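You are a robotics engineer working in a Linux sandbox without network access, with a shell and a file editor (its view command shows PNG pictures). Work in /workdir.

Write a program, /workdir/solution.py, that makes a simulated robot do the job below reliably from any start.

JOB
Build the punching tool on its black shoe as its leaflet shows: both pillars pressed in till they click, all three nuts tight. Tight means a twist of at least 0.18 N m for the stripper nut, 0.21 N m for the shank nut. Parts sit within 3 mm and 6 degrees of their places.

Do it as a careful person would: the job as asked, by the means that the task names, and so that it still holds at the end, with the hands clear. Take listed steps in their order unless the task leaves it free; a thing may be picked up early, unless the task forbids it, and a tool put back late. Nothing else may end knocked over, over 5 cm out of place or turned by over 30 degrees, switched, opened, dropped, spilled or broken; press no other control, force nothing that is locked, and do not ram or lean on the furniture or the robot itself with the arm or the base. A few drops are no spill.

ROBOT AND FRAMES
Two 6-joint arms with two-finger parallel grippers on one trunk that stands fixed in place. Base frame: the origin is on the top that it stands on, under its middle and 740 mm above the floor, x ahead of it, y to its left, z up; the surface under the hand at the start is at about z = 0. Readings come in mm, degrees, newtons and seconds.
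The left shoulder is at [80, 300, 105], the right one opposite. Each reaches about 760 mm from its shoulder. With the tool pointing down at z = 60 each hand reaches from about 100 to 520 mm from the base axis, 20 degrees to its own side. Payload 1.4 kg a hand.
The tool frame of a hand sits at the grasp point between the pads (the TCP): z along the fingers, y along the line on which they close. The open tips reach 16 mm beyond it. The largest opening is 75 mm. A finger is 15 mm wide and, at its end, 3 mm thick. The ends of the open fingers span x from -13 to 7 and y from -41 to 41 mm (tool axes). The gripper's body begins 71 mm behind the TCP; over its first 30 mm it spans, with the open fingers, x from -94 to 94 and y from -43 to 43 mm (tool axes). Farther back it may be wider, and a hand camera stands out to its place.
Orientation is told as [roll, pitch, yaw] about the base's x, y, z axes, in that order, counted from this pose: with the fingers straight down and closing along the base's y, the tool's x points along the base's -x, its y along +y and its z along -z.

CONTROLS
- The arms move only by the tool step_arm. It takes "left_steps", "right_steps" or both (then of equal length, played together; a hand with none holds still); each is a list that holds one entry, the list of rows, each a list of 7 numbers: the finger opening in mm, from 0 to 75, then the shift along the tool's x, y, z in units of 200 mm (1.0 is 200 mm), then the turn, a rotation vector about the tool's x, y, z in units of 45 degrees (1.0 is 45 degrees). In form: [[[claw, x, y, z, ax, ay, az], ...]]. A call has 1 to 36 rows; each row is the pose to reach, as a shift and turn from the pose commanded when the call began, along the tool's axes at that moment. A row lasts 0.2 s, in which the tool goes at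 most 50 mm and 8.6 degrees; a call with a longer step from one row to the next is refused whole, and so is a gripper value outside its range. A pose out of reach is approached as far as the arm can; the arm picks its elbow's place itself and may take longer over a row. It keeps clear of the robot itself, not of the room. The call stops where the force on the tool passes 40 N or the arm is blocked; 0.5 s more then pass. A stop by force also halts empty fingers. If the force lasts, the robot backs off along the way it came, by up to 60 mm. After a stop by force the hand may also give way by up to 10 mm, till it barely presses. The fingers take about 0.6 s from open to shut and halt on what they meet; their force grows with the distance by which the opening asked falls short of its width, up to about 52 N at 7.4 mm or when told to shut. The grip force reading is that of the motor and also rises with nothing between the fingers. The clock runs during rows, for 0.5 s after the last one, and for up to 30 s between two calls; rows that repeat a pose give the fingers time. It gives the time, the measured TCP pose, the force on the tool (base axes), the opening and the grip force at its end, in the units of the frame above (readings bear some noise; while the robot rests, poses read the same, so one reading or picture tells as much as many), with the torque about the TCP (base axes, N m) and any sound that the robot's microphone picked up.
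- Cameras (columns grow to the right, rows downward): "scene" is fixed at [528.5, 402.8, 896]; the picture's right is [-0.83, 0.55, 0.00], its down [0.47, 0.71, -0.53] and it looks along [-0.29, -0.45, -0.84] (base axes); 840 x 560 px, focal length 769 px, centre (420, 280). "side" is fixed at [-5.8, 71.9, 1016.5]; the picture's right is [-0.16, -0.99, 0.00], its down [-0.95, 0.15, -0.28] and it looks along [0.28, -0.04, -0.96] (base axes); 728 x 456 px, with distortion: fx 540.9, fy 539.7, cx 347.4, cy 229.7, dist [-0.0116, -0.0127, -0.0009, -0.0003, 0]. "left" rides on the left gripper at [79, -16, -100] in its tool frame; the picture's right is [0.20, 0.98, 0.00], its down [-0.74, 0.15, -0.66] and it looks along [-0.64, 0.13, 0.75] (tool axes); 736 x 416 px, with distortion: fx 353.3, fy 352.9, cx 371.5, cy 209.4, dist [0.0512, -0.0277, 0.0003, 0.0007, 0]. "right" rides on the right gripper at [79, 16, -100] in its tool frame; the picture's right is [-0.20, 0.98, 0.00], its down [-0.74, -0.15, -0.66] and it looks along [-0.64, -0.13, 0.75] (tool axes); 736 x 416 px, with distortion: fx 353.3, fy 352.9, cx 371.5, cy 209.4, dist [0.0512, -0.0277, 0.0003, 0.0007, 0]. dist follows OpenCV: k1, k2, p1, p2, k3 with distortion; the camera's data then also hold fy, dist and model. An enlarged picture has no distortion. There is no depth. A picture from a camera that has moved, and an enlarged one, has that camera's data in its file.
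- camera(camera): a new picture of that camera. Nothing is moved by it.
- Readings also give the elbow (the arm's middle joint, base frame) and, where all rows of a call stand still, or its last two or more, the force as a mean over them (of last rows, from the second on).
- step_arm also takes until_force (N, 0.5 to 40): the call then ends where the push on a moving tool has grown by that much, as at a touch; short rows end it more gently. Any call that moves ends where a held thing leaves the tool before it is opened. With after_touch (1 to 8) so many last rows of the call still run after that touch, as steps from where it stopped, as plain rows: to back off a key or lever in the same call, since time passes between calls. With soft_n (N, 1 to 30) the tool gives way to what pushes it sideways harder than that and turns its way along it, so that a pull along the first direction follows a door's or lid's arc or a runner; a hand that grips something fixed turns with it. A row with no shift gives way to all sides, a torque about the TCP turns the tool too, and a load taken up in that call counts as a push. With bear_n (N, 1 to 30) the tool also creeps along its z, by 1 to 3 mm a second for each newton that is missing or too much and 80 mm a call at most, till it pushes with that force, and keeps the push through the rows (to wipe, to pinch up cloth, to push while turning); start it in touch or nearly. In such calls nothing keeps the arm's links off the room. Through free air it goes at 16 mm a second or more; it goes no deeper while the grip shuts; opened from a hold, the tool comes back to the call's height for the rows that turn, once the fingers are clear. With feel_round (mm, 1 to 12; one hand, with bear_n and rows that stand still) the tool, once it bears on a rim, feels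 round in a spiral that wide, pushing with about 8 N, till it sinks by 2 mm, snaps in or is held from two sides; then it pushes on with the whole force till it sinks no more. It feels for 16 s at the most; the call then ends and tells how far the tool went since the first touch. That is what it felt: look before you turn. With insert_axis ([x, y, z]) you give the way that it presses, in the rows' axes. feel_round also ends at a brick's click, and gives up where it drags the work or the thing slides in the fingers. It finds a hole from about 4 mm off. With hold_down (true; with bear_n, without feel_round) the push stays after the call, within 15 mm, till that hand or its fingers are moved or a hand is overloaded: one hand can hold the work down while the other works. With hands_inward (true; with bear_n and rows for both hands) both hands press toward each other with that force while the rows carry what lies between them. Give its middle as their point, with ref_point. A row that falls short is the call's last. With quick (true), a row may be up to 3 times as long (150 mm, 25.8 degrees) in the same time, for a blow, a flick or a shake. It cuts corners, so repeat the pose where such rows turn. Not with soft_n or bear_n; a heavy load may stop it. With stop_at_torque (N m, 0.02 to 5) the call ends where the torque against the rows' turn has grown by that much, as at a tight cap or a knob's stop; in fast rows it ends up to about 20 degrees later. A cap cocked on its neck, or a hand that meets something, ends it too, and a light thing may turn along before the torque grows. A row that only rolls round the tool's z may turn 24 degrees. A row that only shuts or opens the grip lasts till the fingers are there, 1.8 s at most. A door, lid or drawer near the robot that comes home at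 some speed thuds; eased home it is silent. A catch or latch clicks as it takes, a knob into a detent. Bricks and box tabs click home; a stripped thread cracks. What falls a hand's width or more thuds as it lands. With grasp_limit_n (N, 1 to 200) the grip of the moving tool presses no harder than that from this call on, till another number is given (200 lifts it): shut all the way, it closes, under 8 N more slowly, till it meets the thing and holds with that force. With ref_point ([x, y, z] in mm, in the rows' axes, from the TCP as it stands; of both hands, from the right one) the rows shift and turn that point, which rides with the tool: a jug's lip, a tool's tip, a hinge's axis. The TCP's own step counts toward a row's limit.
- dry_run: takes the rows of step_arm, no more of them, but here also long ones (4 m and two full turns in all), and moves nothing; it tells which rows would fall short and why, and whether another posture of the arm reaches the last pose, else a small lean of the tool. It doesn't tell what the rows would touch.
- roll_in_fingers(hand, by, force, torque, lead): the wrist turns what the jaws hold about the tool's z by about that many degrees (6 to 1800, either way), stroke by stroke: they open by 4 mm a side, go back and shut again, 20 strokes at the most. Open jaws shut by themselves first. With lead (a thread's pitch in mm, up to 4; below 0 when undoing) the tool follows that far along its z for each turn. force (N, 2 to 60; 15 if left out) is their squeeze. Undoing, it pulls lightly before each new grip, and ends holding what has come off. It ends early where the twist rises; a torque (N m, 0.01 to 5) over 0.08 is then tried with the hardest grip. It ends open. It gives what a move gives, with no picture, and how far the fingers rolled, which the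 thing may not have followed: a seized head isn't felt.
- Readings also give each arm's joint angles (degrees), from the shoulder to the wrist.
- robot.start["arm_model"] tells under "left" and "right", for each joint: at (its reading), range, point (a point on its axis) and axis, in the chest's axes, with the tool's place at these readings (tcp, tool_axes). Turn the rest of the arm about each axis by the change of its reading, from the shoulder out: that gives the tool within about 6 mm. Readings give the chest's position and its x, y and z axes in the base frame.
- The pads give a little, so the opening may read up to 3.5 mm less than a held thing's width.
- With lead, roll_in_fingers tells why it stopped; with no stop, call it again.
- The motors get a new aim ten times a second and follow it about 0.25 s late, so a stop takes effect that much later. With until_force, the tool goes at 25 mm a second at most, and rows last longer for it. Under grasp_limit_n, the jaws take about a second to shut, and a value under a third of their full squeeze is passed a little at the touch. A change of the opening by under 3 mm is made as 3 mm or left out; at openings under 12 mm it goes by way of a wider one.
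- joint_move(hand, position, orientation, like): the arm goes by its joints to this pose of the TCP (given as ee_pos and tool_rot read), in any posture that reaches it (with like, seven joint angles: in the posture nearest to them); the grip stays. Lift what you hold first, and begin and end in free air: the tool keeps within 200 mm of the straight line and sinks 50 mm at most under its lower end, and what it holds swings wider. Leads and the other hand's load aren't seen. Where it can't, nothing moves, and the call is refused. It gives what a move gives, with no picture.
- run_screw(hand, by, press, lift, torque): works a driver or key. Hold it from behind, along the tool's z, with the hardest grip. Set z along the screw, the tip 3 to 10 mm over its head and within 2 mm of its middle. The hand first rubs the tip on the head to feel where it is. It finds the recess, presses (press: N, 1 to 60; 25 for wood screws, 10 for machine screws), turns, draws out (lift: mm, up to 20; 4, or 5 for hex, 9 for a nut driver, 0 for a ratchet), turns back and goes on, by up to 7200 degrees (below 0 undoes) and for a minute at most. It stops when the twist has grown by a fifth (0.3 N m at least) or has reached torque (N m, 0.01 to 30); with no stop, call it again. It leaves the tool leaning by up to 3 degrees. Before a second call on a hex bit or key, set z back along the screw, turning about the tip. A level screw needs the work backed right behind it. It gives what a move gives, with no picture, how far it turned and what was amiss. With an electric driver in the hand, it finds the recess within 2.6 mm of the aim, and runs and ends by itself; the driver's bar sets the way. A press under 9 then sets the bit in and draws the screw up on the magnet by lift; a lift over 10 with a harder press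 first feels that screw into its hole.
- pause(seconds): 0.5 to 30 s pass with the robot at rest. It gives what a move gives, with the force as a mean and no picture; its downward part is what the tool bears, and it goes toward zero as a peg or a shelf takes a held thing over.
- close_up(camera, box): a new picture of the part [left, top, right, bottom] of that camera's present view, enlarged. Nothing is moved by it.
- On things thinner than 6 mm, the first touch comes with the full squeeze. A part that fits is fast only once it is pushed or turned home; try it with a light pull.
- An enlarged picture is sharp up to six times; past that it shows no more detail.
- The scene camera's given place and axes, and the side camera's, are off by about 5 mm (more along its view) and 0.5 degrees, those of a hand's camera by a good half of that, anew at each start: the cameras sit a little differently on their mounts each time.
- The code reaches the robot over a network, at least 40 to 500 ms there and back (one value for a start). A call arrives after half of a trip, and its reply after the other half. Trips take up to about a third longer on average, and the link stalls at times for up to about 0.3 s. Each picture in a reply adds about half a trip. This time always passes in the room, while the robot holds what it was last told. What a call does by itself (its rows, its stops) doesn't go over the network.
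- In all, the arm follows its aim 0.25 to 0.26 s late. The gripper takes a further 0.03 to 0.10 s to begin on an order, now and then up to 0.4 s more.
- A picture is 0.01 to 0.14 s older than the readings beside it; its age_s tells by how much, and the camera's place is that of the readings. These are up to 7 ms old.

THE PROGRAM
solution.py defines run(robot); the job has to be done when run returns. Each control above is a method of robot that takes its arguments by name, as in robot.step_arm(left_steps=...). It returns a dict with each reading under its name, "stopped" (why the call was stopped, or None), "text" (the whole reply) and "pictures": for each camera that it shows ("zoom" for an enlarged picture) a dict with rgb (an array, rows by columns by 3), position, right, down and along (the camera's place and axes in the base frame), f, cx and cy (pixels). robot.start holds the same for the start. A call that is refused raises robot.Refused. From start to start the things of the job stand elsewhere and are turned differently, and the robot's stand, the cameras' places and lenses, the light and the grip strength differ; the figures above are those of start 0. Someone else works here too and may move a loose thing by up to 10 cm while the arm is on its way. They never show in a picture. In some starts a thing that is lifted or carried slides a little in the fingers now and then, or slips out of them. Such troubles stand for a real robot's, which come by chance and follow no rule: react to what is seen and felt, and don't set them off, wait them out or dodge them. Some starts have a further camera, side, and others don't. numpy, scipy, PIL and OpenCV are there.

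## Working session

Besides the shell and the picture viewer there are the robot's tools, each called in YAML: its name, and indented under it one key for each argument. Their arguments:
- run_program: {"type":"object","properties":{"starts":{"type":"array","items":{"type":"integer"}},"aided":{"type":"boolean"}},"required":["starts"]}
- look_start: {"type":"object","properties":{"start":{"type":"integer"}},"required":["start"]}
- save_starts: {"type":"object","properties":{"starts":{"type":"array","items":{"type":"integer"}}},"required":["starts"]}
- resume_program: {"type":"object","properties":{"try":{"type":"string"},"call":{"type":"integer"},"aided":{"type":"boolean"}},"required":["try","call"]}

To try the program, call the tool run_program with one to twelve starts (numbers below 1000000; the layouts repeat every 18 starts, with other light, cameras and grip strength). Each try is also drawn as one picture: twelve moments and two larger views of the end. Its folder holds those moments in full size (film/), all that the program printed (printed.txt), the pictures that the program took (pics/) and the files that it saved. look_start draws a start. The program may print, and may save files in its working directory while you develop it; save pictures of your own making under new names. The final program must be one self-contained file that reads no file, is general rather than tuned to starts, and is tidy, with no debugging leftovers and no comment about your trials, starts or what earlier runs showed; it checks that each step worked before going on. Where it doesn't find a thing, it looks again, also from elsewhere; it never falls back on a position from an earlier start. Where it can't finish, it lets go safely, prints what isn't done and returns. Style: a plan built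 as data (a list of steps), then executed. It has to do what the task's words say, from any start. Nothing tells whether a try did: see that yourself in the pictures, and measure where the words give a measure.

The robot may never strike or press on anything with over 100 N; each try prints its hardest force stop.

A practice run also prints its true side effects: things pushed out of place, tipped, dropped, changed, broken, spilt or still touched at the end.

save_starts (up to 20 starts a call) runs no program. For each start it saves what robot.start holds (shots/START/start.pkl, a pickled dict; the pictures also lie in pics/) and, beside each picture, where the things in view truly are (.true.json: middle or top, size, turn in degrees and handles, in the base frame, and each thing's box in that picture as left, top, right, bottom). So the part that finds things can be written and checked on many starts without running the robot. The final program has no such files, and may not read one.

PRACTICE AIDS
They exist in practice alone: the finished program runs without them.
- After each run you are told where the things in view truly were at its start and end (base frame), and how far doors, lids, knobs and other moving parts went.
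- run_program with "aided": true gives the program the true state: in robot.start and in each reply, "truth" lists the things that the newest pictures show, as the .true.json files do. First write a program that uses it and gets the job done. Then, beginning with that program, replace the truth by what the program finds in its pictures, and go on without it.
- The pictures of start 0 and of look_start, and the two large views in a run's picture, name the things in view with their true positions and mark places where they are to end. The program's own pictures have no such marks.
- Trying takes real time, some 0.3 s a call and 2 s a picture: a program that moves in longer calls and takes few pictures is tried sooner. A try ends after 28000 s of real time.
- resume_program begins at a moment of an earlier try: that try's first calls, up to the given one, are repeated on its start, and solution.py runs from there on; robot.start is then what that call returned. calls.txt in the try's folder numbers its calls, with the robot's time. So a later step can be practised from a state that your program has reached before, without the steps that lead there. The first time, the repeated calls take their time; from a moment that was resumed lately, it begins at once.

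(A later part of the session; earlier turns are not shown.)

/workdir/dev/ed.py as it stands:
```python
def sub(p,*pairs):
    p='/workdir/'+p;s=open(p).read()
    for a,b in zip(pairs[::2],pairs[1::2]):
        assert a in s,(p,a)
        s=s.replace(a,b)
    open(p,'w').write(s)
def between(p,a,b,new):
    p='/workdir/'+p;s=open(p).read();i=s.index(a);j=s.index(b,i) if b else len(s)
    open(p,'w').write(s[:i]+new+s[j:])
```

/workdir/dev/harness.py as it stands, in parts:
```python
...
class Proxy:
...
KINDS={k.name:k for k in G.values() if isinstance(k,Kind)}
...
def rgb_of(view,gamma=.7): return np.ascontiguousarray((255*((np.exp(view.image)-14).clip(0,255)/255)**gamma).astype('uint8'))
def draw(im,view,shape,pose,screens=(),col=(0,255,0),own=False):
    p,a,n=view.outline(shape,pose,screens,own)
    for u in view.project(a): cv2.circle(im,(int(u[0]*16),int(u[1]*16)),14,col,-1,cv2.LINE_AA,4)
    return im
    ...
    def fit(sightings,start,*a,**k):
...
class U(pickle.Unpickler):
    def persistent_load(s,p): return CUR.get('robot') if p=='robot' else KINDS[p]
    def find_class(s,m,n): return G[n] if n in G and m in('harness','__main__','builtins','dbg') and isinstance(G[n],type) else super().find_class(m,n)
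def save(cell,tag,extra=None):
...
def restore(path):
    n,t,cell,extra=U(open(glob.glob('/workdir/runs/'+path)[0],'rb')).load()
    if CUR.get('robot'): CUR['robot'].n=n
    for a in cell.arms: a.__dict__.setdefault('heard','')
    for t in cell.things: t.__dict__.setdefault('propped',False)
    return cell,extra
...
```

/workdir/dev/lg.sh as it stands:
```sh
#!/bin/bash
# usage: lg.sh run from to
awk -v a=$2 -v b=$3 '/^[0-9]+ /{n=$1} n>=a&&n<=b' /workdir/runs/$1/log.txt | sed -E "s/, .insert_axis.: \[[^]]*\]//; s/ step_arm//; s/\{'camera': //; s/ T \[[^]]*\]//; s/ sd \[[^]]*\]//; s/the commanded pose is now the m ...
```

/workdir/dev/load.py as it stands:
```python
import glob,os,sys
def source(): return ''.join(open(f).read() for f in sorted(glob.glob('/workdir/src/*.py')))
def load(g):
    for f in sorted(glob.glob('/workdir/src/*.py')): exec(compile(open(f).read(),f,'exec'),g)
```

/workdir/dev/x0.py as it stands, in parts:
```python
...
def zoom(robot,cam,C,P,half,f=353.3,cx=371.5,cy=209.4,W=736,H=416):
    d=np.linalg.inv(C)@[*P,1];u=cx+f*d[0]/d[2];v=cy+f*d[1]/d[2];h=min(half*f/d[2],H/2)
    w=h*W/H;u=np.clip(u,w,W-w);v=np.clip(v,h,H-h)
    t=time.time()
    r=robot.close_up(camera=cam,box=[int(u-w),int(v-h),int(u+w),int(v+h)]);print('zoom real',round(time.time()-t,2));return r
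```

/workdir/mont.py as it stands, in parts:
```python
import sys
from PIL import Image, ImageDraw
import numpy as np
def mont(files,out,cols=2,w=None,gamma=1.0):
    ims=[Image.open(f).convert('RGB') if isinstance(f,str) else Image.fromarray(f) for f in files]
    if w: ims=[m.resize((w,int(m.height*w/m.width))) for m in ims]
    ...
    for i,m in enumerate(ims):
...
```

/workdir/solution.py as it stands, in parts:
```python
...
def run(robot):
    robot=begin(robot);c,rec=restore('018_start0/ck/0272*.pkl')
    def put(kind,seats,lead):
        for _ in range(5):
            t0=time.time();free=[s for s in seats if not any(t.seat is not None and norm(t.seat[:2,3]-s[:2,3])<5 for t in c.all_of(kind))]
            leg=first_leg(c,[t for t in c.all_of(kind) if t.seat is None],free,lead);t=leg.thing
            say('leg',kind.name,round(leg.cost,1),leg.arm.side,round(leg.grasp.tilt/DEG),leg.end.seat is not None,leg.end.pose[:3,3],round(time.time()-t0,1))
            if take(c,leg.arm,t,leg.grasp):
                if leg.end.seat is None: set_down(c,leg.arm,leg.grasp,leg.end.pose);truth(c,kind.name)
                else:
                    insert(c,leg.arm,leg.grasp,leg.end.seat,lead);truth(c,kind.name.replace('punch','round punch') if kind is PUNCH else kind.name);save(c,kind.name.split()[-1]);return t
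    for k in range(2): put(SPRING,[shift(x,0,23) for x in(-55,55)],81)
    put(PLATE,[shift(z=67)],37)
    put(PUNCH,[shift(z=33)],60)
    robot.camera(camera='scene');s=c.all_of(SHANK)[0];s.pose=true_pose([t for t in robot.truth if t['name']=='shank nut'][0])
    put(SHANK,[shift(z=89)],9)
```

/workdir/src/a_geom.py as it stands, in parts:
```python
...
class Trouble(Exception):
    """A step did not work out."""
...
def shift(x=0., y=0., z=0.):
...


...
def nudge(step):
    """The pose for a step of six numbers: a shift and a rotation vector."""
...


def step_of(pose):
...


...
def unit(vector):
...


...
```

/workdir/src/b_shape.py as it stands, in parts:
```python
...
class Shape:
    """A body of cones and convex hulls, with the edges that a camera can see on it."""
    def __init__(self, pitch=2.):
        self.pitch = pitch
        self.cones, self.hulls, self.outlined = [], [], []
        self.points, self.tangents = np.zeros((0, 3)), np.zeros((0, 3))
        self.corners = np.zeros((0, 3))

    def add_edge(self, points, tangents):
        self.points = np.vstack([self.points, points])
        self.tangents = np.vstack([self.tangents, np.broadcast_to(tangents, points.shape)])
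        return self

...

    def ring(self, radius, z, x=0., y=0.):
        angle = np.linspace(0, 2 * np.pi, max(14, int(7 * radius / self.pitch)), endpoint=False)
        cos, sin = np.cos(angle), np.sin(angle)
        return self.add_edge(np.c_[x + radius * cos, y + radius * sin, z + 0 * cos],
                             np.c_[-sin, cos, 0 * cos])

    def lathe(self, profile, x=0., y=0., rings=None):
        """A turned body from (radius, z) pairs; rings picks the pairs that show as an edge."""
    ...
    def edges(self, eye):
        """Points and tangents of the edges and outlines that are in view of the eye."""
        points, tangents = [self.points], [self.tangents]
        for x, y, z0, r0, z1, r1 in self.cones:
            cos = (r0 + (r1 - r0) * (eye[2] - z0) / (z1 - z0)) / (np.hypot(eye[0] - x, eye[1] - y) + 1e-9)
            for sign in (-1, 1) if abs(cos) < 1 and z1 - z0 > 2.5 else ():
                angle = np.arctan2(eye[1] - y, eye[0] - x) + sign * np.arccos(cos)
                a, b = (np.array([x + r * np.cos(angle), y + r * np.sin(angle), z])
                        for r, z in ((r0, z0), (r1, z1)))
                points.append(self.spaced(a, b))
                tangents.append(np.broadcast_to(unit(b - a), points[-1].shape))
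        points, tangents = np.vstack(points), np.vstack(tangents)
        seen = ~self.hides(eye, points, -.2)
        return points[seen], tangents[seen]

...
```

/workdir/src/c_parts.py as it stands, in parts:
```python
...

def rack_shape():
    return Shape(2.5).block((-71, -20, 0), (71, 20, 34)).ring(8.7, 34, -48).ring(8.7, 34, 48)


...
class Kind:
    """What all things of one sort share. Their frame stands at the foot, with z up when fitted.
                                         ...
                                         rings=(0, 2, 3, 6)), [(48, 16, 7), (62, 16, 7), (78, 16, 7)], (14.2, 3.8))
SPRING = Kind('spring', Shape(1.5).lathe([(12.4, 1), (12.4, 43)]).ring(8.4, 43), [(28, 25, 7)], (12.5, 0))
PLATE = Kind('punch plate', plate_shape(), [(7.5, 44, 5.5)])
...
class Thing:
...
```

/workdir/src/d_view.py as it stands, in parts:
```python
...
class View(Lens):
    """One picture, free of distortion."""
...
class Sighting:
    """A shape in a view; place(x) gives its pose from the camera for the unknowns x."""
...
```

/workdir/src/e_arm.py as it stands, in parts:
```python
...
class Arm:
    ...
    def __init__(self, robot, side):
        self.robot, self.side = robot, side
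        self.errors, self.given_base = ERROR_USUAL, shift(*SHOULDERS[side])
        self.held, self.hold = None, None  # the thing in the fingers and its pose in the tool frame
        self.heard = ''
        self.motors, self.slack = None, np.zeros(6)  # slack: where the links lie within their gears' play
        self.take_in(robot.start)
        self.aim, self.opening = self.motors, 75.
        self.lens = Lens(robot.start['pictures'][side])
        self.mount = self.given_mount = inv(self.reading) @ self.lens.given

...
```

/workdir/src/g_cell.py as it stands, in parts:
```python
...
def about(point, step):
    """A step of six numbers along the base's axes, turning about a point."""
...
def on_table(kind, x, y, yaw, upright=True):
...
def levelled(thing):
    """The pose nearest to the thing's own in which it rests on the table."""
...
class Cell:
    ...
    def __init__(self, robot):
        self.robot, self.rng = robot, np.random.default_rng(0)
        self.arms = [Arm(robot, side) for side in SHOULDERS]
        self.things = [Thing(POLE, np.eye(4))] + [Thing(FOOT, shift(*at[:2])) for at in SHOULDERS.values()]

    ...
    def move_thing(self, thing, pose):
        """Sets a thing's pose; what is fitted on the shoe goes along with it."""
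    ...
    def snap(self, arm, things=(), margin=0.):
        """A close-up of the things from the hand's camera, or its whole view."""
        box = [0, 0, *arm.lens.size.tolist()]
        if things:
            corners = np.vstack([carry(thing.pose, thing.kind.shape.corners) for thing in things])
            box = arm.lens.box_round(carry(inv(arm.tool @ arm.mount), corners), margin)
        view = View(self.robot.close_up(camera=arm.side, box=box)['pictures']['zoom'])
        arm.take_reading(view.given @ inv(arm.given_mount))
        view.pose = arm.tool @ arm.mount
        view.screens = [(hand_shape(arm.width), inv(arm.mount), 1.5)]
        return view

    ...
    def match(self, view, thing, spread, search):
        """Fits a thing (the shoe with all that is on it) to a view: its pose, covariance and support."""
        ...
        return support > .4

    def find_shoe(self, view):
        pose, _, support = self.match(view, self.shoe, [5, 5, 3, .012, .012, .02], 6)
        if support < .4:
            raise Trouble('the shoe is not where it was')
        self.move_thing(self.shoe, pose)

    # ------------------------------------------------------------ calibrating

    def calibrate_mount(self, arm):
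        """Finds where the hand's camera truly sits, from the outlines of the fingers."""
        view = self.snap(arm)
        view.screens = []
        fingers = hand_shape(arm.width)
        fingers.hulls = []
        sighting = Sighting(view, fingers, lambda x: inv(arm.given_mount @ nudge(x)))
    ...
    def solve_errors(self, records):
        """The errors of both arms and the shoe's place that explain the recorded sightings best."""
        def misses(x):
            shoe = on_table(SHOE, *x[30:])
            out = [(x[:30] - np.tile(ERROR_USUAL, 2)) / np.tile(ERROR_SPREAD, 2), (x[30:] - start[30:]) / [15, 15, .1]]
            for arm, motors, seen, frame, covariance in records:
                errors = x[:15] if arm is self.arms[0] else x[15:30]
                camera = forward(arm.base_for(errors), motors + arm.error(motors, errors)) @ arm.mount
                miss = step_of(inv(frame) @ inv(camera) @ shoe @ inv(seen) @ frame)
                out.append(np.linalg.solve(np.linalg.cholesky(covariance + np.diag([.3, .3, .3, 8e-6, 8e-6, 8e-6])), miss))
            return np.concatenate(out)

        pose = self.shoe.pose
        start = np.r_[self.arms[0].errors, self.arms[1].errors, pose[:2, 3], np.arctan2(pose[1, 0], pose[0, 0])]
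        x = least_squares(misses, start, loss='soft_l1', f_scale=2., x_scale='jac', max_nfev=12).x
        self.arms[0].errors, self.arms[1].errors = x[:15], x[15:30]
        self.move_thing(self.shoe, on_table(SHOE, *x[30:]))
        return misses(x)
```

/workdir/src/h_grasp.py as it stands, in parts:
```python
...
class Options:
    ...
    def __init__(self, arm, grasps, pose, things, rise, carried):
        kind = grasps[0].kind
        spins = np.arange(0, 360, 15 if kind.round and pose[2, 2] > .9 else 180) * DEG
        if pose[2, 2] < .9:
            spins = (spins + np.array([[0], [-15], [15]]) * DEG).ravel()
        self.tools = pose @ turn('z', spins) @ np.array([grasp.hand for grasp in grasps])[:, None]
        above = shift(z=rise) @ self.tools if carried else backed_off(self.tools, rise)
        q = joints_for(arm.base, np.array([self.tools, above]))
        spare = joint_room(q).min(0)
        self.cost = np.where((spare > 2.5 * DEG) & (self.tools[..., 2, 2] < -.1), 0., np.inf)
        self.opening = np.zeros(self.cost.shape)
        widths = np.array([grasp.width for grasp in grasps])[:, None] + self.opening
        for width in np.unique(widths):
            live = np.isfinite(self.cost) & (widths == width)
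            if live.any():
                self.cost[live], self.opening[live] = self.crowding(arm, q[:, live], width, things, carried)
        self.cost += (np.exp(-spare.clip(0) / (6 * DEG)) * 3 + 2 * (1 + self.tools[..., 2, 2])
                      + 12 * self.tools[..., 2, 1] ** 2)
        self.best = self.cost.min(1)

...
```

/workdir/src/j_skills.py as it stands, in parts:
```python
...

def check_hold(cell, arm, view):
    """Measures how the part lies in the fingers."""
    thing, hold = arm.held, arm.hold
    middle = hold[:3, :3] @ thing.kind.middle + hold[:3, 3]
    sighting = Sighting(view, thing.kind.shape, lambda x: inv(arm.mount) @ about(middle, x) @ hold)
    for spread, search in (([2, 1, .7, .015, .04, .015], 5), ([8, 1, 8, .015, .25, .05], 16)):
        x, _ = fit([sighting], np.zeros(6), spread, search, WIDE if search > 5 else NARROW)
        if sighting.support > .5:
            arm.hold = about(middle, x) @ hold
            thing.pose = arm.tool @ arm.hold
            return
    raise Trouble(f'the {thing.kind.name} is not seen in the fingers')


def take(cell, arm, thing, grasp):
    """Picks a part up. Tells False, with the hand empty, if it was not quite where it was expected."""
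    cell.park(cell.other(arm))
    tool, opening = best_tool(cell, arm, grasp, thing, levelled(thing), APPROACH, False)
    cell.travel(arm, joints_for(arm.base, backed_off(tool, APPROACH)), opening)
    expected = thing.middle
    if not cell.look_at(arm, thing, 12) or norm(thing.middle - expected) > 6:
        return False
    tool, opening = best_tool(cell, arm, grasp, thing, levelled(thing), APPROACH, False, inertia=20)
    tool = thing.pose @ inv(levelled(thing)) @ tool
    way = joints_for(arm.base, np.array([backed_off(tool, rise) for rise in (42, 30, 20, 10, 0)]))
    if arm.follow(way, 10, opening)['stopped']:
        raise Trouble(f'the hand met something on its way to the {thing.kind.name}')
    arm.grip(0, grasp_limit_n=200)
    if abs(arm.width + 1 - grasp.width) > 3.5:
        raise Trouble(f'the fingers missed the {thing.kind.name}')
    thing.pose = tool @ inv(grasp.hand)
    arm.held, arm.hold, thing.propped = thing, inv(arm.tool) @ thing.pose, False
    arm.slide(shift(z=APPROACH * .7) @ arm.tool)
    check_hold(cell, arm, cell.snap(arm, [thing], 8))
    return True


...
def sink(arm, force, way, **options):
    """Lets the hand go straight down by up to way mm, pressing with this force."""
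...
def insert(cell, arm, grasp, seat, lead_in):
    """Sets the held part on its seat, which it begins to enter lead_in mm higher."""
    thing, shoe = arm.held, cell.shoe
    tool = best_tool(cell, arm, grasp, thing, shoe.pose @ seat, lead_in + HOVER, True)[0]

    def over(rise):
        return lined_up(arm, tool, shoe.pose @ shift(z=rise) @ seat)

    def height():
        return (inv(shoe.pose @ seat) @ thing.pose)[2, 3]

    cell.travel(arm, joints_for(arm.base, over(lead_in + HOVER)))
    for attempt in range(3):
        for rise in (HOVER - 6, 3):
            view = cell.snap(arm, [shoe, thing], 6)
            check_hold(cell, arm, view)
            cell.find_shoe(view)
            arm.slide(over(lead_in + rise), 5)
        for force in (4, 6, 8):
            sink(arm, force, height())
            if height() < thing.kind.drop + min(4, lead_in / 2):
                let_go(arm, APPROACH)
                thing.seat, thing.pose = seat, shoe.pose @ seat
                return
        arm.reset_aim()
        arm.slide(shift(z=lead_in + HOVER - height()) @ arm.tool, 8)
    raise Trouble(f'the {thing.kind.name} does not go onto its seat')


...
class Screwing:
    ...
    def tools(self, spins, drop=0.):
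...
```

View /workdir/pics/m.png

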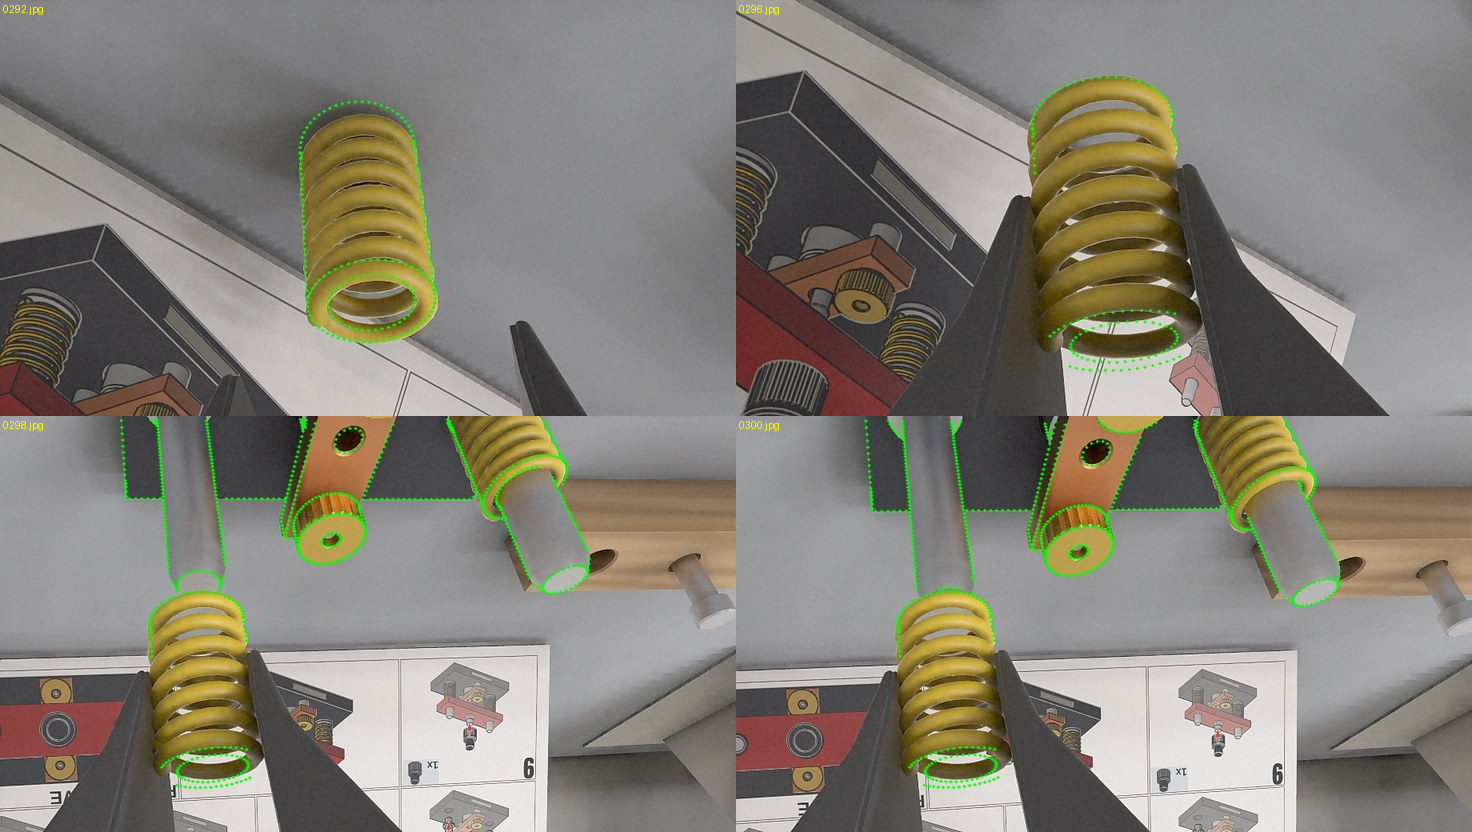

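```bash
cd /workdir/dev && python - <<'E'
from ed import *
sub('src/b_shape.py',"self.cones, self.hulls, self.outlined = [], [], []","self.cones, self.hulls = [], []",
"""        self.points, self.tangents = np.zeros((0, 3)), np.zeros((0, 3))
""","""        self.points, self.tangents, self.bulges = np.zeros((0, 3)), np.zeros((0, 3)), np.zeros(0)
""",
"""    def add_edge(self, points, tangents):
""","""    def add_edge(self, points, tangents, bulge=0.):
        \"\"\"With a bulge, the points are the middle of a round wire, and its outline is the edge.\"\"\"
        self.bulges = np.r_[self.bulges, np.full(len(points), bulge)]
""",
"def ring(self, radius, z, x=0., y=0.):","def ring(self, radius, z, x=0., y=0., bulge=0.):","np.c_[-sin, cos, 0 * cos])","np.c_[-sin, cos, 0 * cos], bulge)",
"""        points, tangents = [self.points], [self.tangents]
""","""        points = [self.points + self.bulges[:, None] * unit(np.cross(self.tangents, eye - self.points))]
        tangents = [self.tangents]
""")
sub('src/c_parts.py',"SPRING = Kind('spring', Shape(1.5).lathe([(12.4, 1), (12.4, 43)]).ring(8.4, 43), [(28, 25, 7)], (12.5, 0))","SPRING = Kind('spring', spring_shape(), [(28, 25, 7)], (12.5, 0))",
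"def rack_shape():","""def spring_shape():
    shape = Shape(1.5).lathe([(10.4, 0), (12.3, 2), (12.3, 42), (10.4, 44)], rings=())
    for z, bulge in itertools.product((2, 42), (-2, 2)):
        shape.ring(10.5, z, bulge=bulge)
    return shape


def rack_shape():""")
sub('src/h_grasp.py',"""                      + 12 * self.tools[..., 2, 1] ** 2)""","""                      + 12 * self.tools[..., 2, 1] ** 2 + 6 * (1 + (self.tools @ arm.mount)[..., 2, 2]) ** 2)""")
between('src/j_skills.py',"def check_hold","def take",'''def check_hold(cell, arm, view):
    """Measures how the part lies in the fingers: as it was gripped, or else where it has slid to."""
    thing, hold = arm.held, arm.gripped
    middle = hold[:3, :3] @ thing.kind.middle + hold[:3, 3]
    sighting = Sighting(view, thing.kind.shape, lambda x: inv(arm.mount) @ about(middle, x) @ hold)
    x, _ = fit([sighting], np.zeros(6), [2, 1, .7, .008, .008, .015], 4)
    support = sighting.support
    slid, _ = fit([sighting], np.zeros(6), [8, 1, 8, .008, .15, .015], 16, WIDE)
    if sighting.support > support + .15:
        x, support, arm.gripped = slid, sighting.support, about(middle, slid) @ hold
    if support < .4:
        raise Trouble(f'the {thing.kind.name} is not seen in the fingers')
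    arm.hold = about(middle, x) @ hold
    thing.pose = arm.tool @ arm.hold


''')
sub('src/j_skills.py',"    arm.held, arm.hold, thing.propped = thing, inv(arm.tool) @ thing.pose, False\n","    arm.held, thing.propped = thing, False\n    arm.hold = arm.gripped = inv(arm.tool) @ thing.pose\n",
"""            sink(arm, force, height())
""","""            sink(arm, force, height(), grasp_limit_n=200 if force < 5 else 14)
""")
sub('src/e_arm.py',"        self.held, self.hold = None, None  # the thing in the fingers and its pose in the tool frame\n","        self.held = None  # the thing in the fingers\n        self.hold = self.gripped = None  # its pose in the tool frame: as last seen, and as it was gripped\n")
sub('solution.py',"'018_start0/ck/0272*.pkl'","'019_start0/ck/0290*.pkl'","    for k in range(2): put(SPRING,[shift(x,0,23) for x in(-55,55)],81)","    put(SPRING,[shift(x,0,24) for x in(-55,55)],80)","shift(z=67)],37","shift(z=68)],36","shift(z=33)","shift(z=34)","shift(z=89)","shift(z=90)")
E
cat > refit.py <<'E'
"""Re-draw a saved fit with the present shapes: refit.py run call:kind ..."""
from harness import *
def picture(run,n):
    d=f'/workdir/runs/{run}/';calls=[l.split()[0] for l in open(d+'log.txt') if ' close_up ' in l or ' camera ' in l]
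    fs=sorted(glob.glob(d+'pics/*zoom.png'));z=[l.split()[0] for l in open(d+'log.txt') if ' close_up ' in l]
    f=fs[len(fs)-len(z)+z.index(str(n))];p=json.load(open(f[:-3]+'json'));p['rgb']=np.array(Image.open(f).convert('RGB'));return p
def fits_of(run,n):
    f=open(f'/workdir/runs/{run}/fits/%04d.pkl'%n,'rb');out=[]
    while True:
        try: out.append(pickle.load(f))
        except EOFError: return out
if __name__=='__main__':
    ims=[]
    for a in sys.argv[1:]:
        run,n=a.split(':');v=View(picture(run,int(n)));vp,pose,sup,name,m=fits_of(run,int(n))[0][0];k=KINDS[name]
        mid=pose[:3,:3]@k.middle+pose[:3,3];s=Sighting(v,k.shape,lambda x:about(mid,x)@pose)
        x,C=fit([s],np.zeros(6),[3,3,3,.05,.05,.05],4);print(a,name,x[:3],np.degrees(x[3:]),sup,s.support,'z',(vp@s.place(x))[2,3])
        ims.append(draw(rgb_of(v),v,k.shape,s.place(x)))
    mont(ims,'/workdir/pics/m.png',2)
E
ls ../runs/019_start0/pics | head -5; python refit.py 019_start0:292 019_start0:296 018_start0:275 008_start0:$(grep -m1 close_up ../runs/008_start0/log.txt | cut -d' ' -f1)
```

```text
319_scene.json
319_scene.png
322_zoom.json
322_zoom.png
326_zoom.json
019_start0:292 spring [ 0.07  0.68 -0.99] [-1.4   0.26  0.25] 0.6245957016944885 0.6472359299659729 z 1.1697961375596435
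019_start0:296 spring [-0.64  0.54 -2.05] [1.99 0.07 0.59] 0.6294580698013306 0.7104880809783936 z 34.81167776131868
018_start0:275 spring [-0.03  0.39 -1.24] [-0.42 -0.47 -0.13] 0.8429360389709473 0.8803364634513855 z 3.3582758537556288Traceback (most recent call last):
  File "/workdir/dev/refit.py", line 15, in <module>
    run,n=a.split(':');v=View(picture(run,int(n)));vp,pose,sup,name,m=fits_of(run,int(n))[0][0];k=KINDS[name]
                                                                      ~~~~~~~^^^^^^^^^^^^
  File "/workdir/dev/refit.py", line 8, in fits_of
    f=open(f'/workdir/runs/{run}/fits/%04d.pkl'%n,'rb');out=[]
FileNotFoundError: [Errno 2] No such file or directory: '/workdir/runs/008_start0/fits/0039.pkl'
```

View /workdir/pics/m.png

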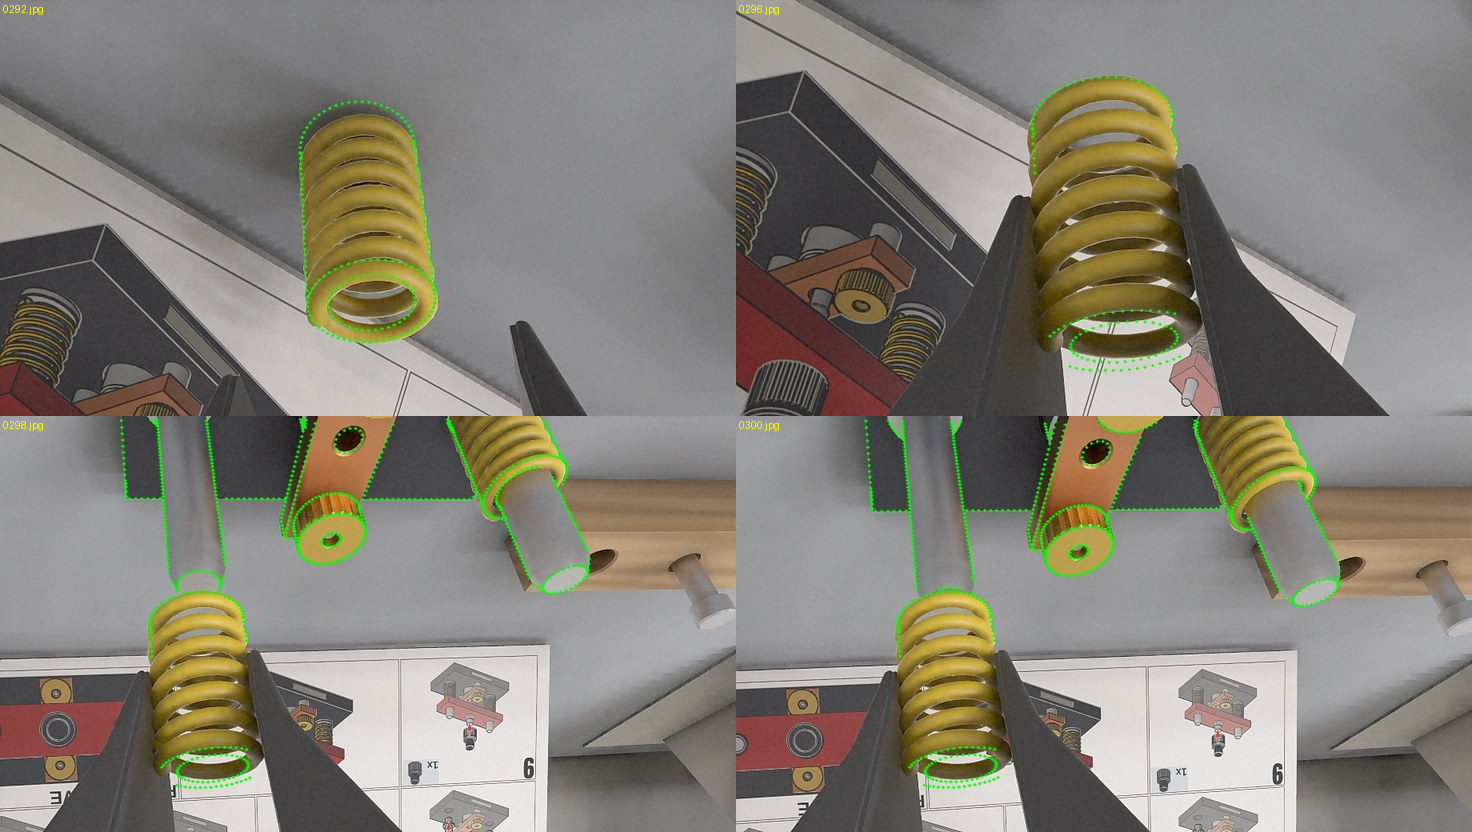

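```bash
cd /workdir/dev && python - <<'E'
from ed import *
sub('src/c_parts.py',"""[(10.4, 0), (12.3, 2), (12.3, 42), (10.4, 44)], rings=())
    for z, bulge in itertools.product((2, 42), (-2, 2)):
        shape.ring(10.5, z, bulge=bulge)""","""[(6, 0), (12.4, 3.5), (12.4, 40.5), (6, 44)], rings=())
    for z, bulge in itertools.product((3.5, 40.5), (-2, 2)):
        shape.ring(10.7, z, bulge=bulge)""")
E
python refit.py 019_start0:292 019_start0:296 018_start0:275 018_start0:279
```

```text
019_start0:292 spring [ 0.24  2.1  -1.38] [-0.55  0.12  0.13] 0.6245957016944885 0.7334995269775391 z 2.6172504076326106
019_start0:296 spring [-0.6  -0.75 -1.43] [ 1.53 -0.14  0.03] 0.6294580698013306 0.7201833724975586 z 33.370784165496715
018_start0:275 spring [-0.13  0.33 -0.39] [-0.26 -0.43 -0.13] 0.8429360389709473 0.8723892569541931 z 2.5426945625553117
018_start0:279 spring [-0.32  0.14  0.8 ] [ 1.33 -0.   -0.09] 0.8627540469169617 0.8764705657958984 z 36.01584657083788
```

resume_program:
  try: "019_start0"
  call: 290
  aided: true

```text
start 0: the program crashed; ended at 656 s after 50 calls; force stops 0; side effects: punch plate is still touched; picture: runs/020_start0/film.png
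truly, at the start (base frame, mm): die shoe middle [330.0, -50.0, 28.0], turned -90.0 degrees; die spring middle [231.0, -39.0, 22.0], turned -11.0 degrees; die spring middle [476.0, -7.0, 22.0], turned -32.0 degrees; round die middle [217.0, 118.0, 11.0], turned -98.0 degrees; stripper bar middle [277.0, -242.0, 5.0], turned -111.0 degrees; punch plate middle [112.0, -110.0, 13.0], turned 135.0 degrees; round punch middle [400.0, 145.0, 37.0], turned -90.0 degrees; guide pillar middle [443.0, 104.0, 11.0], turned -83.0 degrees; stripper nut middle [479.0, -284.0, 7.0], turned -78.0 degrees; guide pillar middle [442.0, -199.0, 11.0], turned 160.0 degrees; stripper nut middle [394.0, -292.0, 7.0], turned 89.0 degrees; shank nut middle [241.0, -105.0, 15.0], turned -55.0 degrees; round stone middle [384.0, 322.0, 10.0], turned -90.0 degrees; hexagon stone middle [386.0, 378.0, 9.0], turned -76.0 degrees; hexagon stone middle [278.0, 320.0, 9.0], turned -50.0 degrees; necklace leaflet middle [609.0, 540.0, 133.0], turned -90.0 degrees
truly, at the end (base frame, mm): die shoe middle [330.0, -50.0, 28.0], turned -90.0 degrees; die spring middle [330.0, 5.0, 46.0], turned -14.0 degrees; round die middle [330.0, -50.0, 21.0], turned -104.0 degrees; stripper bar middle [330.0, -50.0, 39.0], turned -91.0 degrees; punch plate middle [329.0, -51.0, 120.0], turned 90.0 degrees; round punch middle [400.0, 145.0, 37.0], turned -90.0 degrees; guide pillar middle [330.0, 5.0, 55.0], turned 168.0 degrees; stripper nut middle [360.0, -50.0, 51.0], turned -55.0 degrees; guide pillar middle [330.0, -105.0, 55.0], turned -89.0 degrees; stripper nut middle [300.0, -50.0, 51.0], turned 73.0 degrees; shank nut middle [241.0, -105.0, 15.0], turned -55.0 degrees; square stone middle [280.0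, 380.0, 9.0], turned -70.0 degrees; hexagon stone middle [278.0, 320.0, 9.0], turned -50.0 degrees; small round stone middle [332.0, 350.0, 9.0], turned -90.0 degrees; round stone middle [384.0, 322.0, 10.0], turned -90.0 degrees; hexagon stone middle [386.0, 378.0, 9.0], turned -76.0 degrees
leg spring 3.8 right 22 True [ 332.39 -104.93   24.37] 0.3
[([330.0, 4.0, 46.0], [24.0, 68.0], 0, -14.0), ([329.0, -105.0, 46.0], [24.0, 68.0], 0, -30.0)]
ck 306 spring t 600.1 real 27 in calls 26
leg punch plate 3.5 right -7 True [331.85 -49.94  68.38] 0.0
Traceback (most recent call last):
  File "solution.py", line 15, in run
    put(PLATE,[shift(z=68)],36)
    ~~~^^^^^^^^^^^^^^^^^^^^^^^^
  File "solution.py", line 13, in put
    insert(c,leg.arm,leg.grasp,leg.end.seat,lead);truth(c,kind.name.replace('punch','round punch') if kind is PUNCH else kind.name);save(c,kind.name.split()[-1]);return t
    ~~~~~~^^^^^^^^^^^^^^^^^^^^^^^^^^^^^^^^^^^^^^^
  File "/workdir/src/j_skills.py", line 117, in insert
    raise Trouble(f'the {thing.kind.name} does not go onto its seat')
harness.Trouble: the punch plate does not go onto its seat
```

```bash
cd /workdir && dev/lg.sh 020_start0 307 326; cd runs/020_start0; python ../../mont.py 2 0 1 $(ls fits/*.jpg | sed -n '5,8p')
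```

```text
307 right t 602.5 rows 6  [112.3, -118.5, 69.2] [2.3, -8.4, 132.4] F [0.6, 2.2, 1.0] w 64.4 0.1  
308 close_up 'right', 'box': [75, 0, 600, 297]}
   fit [-0.51  0.31 -0.05] [ 0.03  0.16 -0.09] sup [(0.72, 203)]
309 right t 604.9 rows 6  [109.8, -116.4, 19.2] [2.4, -8.3, 132.4] F [-0.3, -0.8, 3.1] w 64.4 0.1  
310 right t 606.7 rows 1 {'grasp_limit_n': 200} [109.6, -116.5, 19.2] [2.2, -8.2, 132.4] F [1.0, 0.0, 1.6] w 43.9 52.3  
311 right t 608.1 rows 3  [110.5, -119.5, 51.2] [2.9, -7.7, 132.3] F [-1.0, -0.2, -3.4] w 43.9 52.2  
312 close_up 'right', 'box': [17, 0, 622, 342]}
   fit [ 0.03  0.32 -0.23] [ 0.01 -0.31 -0.06] sup [(0.8, 177)]
   fit [ 0.03  0.33 -0.24] [ 0.   -0.38 -0.08] sup [(0.8, 177)]
313 right t 611.8 rows 12  [328.0, -56.9, 129.7] [3.0, -6.4, 87.0] F [-4.3, -3.4, -5.0] w 43.9 52.0  
314 close_up 'right', 'box': [38, 0, 607, 321]}
   fit [ 0.06  0.36 -0.27] [ 0.04 -0.24  0.02] sup [(0.79, 177)]
   fit [ 0.07  0.37 -0.3 ] [ 0.04 -0.28  0.01] sup [(0.79, 177)]
   fit [-1.14  2.29 -3.35] [0.6  0.09 0.09] sup [(0.93, 28), (0.0, 0), (0.0, 0), (0.0, 0), (0.69, 26), (0.0, 0), (0.0, 0), (0.0, 0), (0.81, 62)]
315 right t 613.5 rows 1  [326.5, -53.6, 119.2] [3.1, -6.9, 87.7] F [2.0, 0.7, -0.6] w 43.9 52.1  
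316 close_up 'right', 'box': [39, 0, 608, 322]}
   fit [ 0.07  0.36 -0.23] [ 0.02 -0.23  0.03] sup [(0.83, 177)]
   fit [ 0.08  0.37 -0.25] [ 0.02 -0.28  0.01] sup [(0.81, 177)]
   fit [-0.24  1.21 -1.08] [ 0.28 -0.05 -0.06] sup [(0.98, 26), (0.0, 0), (0.0, 0), (0.0, 0), (0.85, 25), (0.0, 0), (0.0, 0), (0.0, 0), (0.77, 64)]
317 right t 615.1 rows 1  [327.7, -55.2, 115.2] [2.5, -7.3, 87.5] F [0.9, 1.6, -0.3] w 43.9 52.0  
318 right t 619.7 rows 19 {'bear_n': 4, 'grasp_limit_n': 200} [327.2, -54.8, 85.1] [2.4, -7.4, 87.6] F [2.9, 3.2, 3.5] w 43.9 52.1  
319 right t 621.6 rows 6 {'bear_n': 6, 'grasp_limit_n': 14} [327.0, -54.8, 84.9] [2.1, -7.8, 87.6] F [2.5, 2.3, 4.5] w 43.9 16.6  
320 right t 623.6 rows 6 {'bear_n': 8, 'grasp_limit_n': 14} [326.9, -54.7, 84.7] [1.8, -8.1, 87.7] F [3.2, 0.1, 6.0] w 43.9 16.2  
321 joint_move right t 624.5 rows 0  [327.2, -55.1, 85.0] [1.7, -8.0, 87.7] F [-0.4, -1.7, 0.9] w 43.9 16.5  
322 right t 626.7 rows 7  [326.4, -56.0, 126.4] [2.4, -7.3, 87.7] F [-0.3, -0.4, -4.0] w 43.9 16.4  
323 close_up 'right', 'box': [39, 0, 607, 321]}
   fit [-0.01  0.37 -0.21] [ 0.09  0.32 -0.1 ] sup [(0.79, 177)]
   fit [ 0.06  0.39 -0.34] [ 0.05  0.42 -0.07] sup [(0.8, 177)]
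   fit [-0.13  0.01 -0.4 ] [ 0.08  0.03 -0.04] sup [(0.97, 27), (0.0, 0), (0.0, 0), (0.0, 0), (0.84, 26), (0.0, 0), (0.0, 0), (0.0, 0), (0.79, 67)]
324 right t 628.3 rows 1  [327.0, -54.2, 121.9] [3.0, -8.2, 87.0] F [-3.4, -2.7, -4.8] w 43.9 16.3  
325 close_up 'right', 'box': [39, 0, 606, 320]}
   fit [ 0.01  0.36 -0.21] [ 0.08  0.31 -0.1 ] sup [(0.8, 177)]
   fit [ 0.08  0.38 -0.34] [ 0.04  0.41 -0.07] sup [(0.8, 177)]
   fit [ 0.23  0.1  -0.31] [ 0.01  0.02 -0.1 ] sup [(0.98, 26), (0.0, 0), (0.0, 0), (0.0, 0), (0.87, 24), (0.0, 0), (0.0, 0), (0.0, 0), (0.77, 64)]
326 right t 629.9 rows 1  [327.1, -54.3, 115.0] [2.7, -7.8, 87.5] F [1.2, 0.8, -0.3] w 43.9 15.8  
```

View /workdir/pics/m.png

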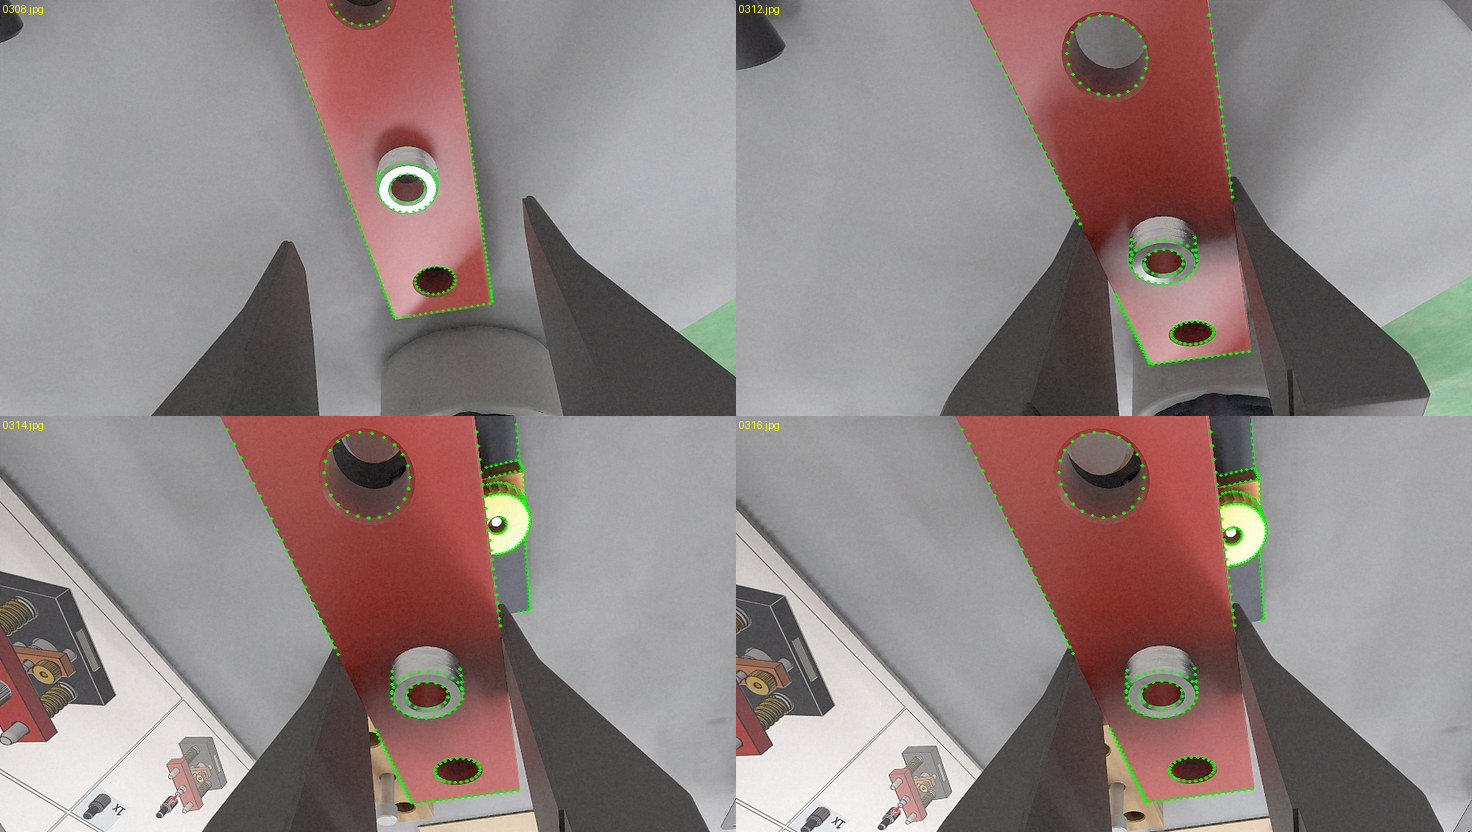

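```bash
cd /workdir/dev && python - <<'E'
from ed import *
between('src/g_cell.py',"    def find_shoe","    # ------------------------------------------------------------ calibrating",'''    def find_shoe(self, view):
        """Measures the shoe as this hand sees it now; the arm's errors make that differ a little from its anchor."""
        self.move_thing(self.shoe, self.anchor)
        pose, covariance, support = self.match(view, self.shoe, [2, 2, 1, .005, .005, .01], 6)
        if support < .4:
            raise Trouble('the shoe is not where it was')
        self.move_thing(self.shoe, pose)
        if np.trace(covariance[:3, :3]) < .2:
            self.anchor = self.anchor @ nudge(step_of(inv(self.anchor) @ pose) * [.3, .3, 0, 0, 0, .3])

''')
sub('src/g_cell.py',"""        self.move_thing(self.shoe, on_table(SHOE, *x[30:]))
""","""        self.anchor = on_table(SHOE, *x[30:])
        self.move_thing(self.shoe, self.anchor)
""","""        self.things = [Thing(POLE""","""        self.anchor = None  # the shoe's place, as a mean over many views
        self.things = [Thing(POLE""")
sub('dev/harness.py',"    for t in cell.things: t.__dict__","    cell.__dict__.setdefault('anchor',levelled(cell.shoe) if hasattr(cell.shoe,'propped') else None)\n    for t in cell.things: t.__dict__")
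sub('solution.py',"'019_start0/ck/0290*.pkl'","'020_start0/ck/0306*.pkl'","    put(SPRING,[shift(x,0,24) for x in(-55,55)],80)\n","")
E
```

```text
(no output)
```

resume_program:
  try: "020_start0"
  call: 306
  aided: true

```text
start 0: the program ran to its end; ended at 690 s after 52 calls; force stops 0; side effects: none; picture: runs/021_start0/film.png
truly, at the start (base frame, mm): die shoe middle [330.0, -50.0, 28.0], turned -90.0 degrees; die spring middle [231.0, -39.0, 22.0], turned -11.0 degrees; die spring middle [476.0, -7.0, 22.0], turned -32.0 degrees; round die middle [217.0, 118.0, 11.0], turned -98.0 degrees; stripper bar middle [277.0, -242.0, 5.0], turned -111.0 degrees; punch plate middle [112.0, -110.0, 13.0], turned 135.0 degrees; round punch middle [400.0, 145.0, 37.0], turned -90.0 degrees; guide pillar middle [443.0, 104.0, 11.0], turned -83.0 degrees; stripper nut middle [479.0, -284.0, 7.0], turned -78.0 degrees; guide pillar middle [442.0, -199.0, 11.0], turned 160.0 degrees; stripper nut middle [394.0, -292.0, 7.0], turned 89.0 degrees; shank nut middle [241.0, -105.0, 15.0], turned -55.0 degrees; round stone middle [384.0, 322.0, 10.0], turned -90.0 degrees; hexagon stone middle [386.0, 378.0, 9.0], turned -76.0 degrees; hexagon stone middle [278.0, 320.0, 9.0], turned -50.0 degrees; necklace leaflet middle [609.0, 540.0, 133.0], turned -90.0 degrees
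truly, at the end (base frame, mm): die shoe middle [330.0, -50.0, 28.0], turned -90.0 degrees; die spring middle [329.0, 5.0, 46.0], turned -14.0 degrees; die spring middle [329.0, -105.0, 46.0], turned -30.0 degrees; stripper bar middle [330.0, -50.0, 39.0], turned -91.0 degrees; punch plate middle [330.0, -50.0, 81.0], turned 90.0 degrees; round punch middle [330.0, -50.0, 72.0], turned 15.0 degrees; guide pillar middle [330.0, 5.0, 55.0], turned 168.0 degrees; stripper nut middle [360.0, -50.0, 51.0], turned -55.0 degrees; guide pillar middle [330.0, -105.0, 55.0], turned -89.0 degrees; stripper nut middle [300.0, -50.0, 51.0], turned 73.0 degrees; shank nut middle [330.0, -50.0, 113.0], turned -163.0 degrees; punching tool leaflet middle [606.0, -51.0, 133.0], turned -90.0 degrees; hexagon stone middle [278.0, 320.0, 9.0], turned -50.0 degrees; round stone middle [384.0, 322.0, 10.0], turned -90.0 degrees; small round stone middle [332.0, 350.0, 9.0], turned -90.0 degrees
leg punch plate 3.5 right -7 True [331.85 -49.94  68.38] 0.0
[([330.0, -50.0, 81.0], [68.0, 94.0], 0, 90.0)]
ck 322 plate t 623.6 real 33 in calls 32
leg punch 4.5 left 38 True [331.28 -49.04  34.04] 0.3
[([331.0, -50.0, 72.0], [39.0, 104.0], 0, 15.0)]
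ck 341 punch t 663.6 real 89 in calls 87
leg shank nut 5.3 left 70 True [332.8  -49.36  91.39] 0.5
[([330.0, -50.0, 113.0], [91.0, 135.0], 0, -163.0)]
ck 358 nut t 689.6 real 122 in calls 118
```

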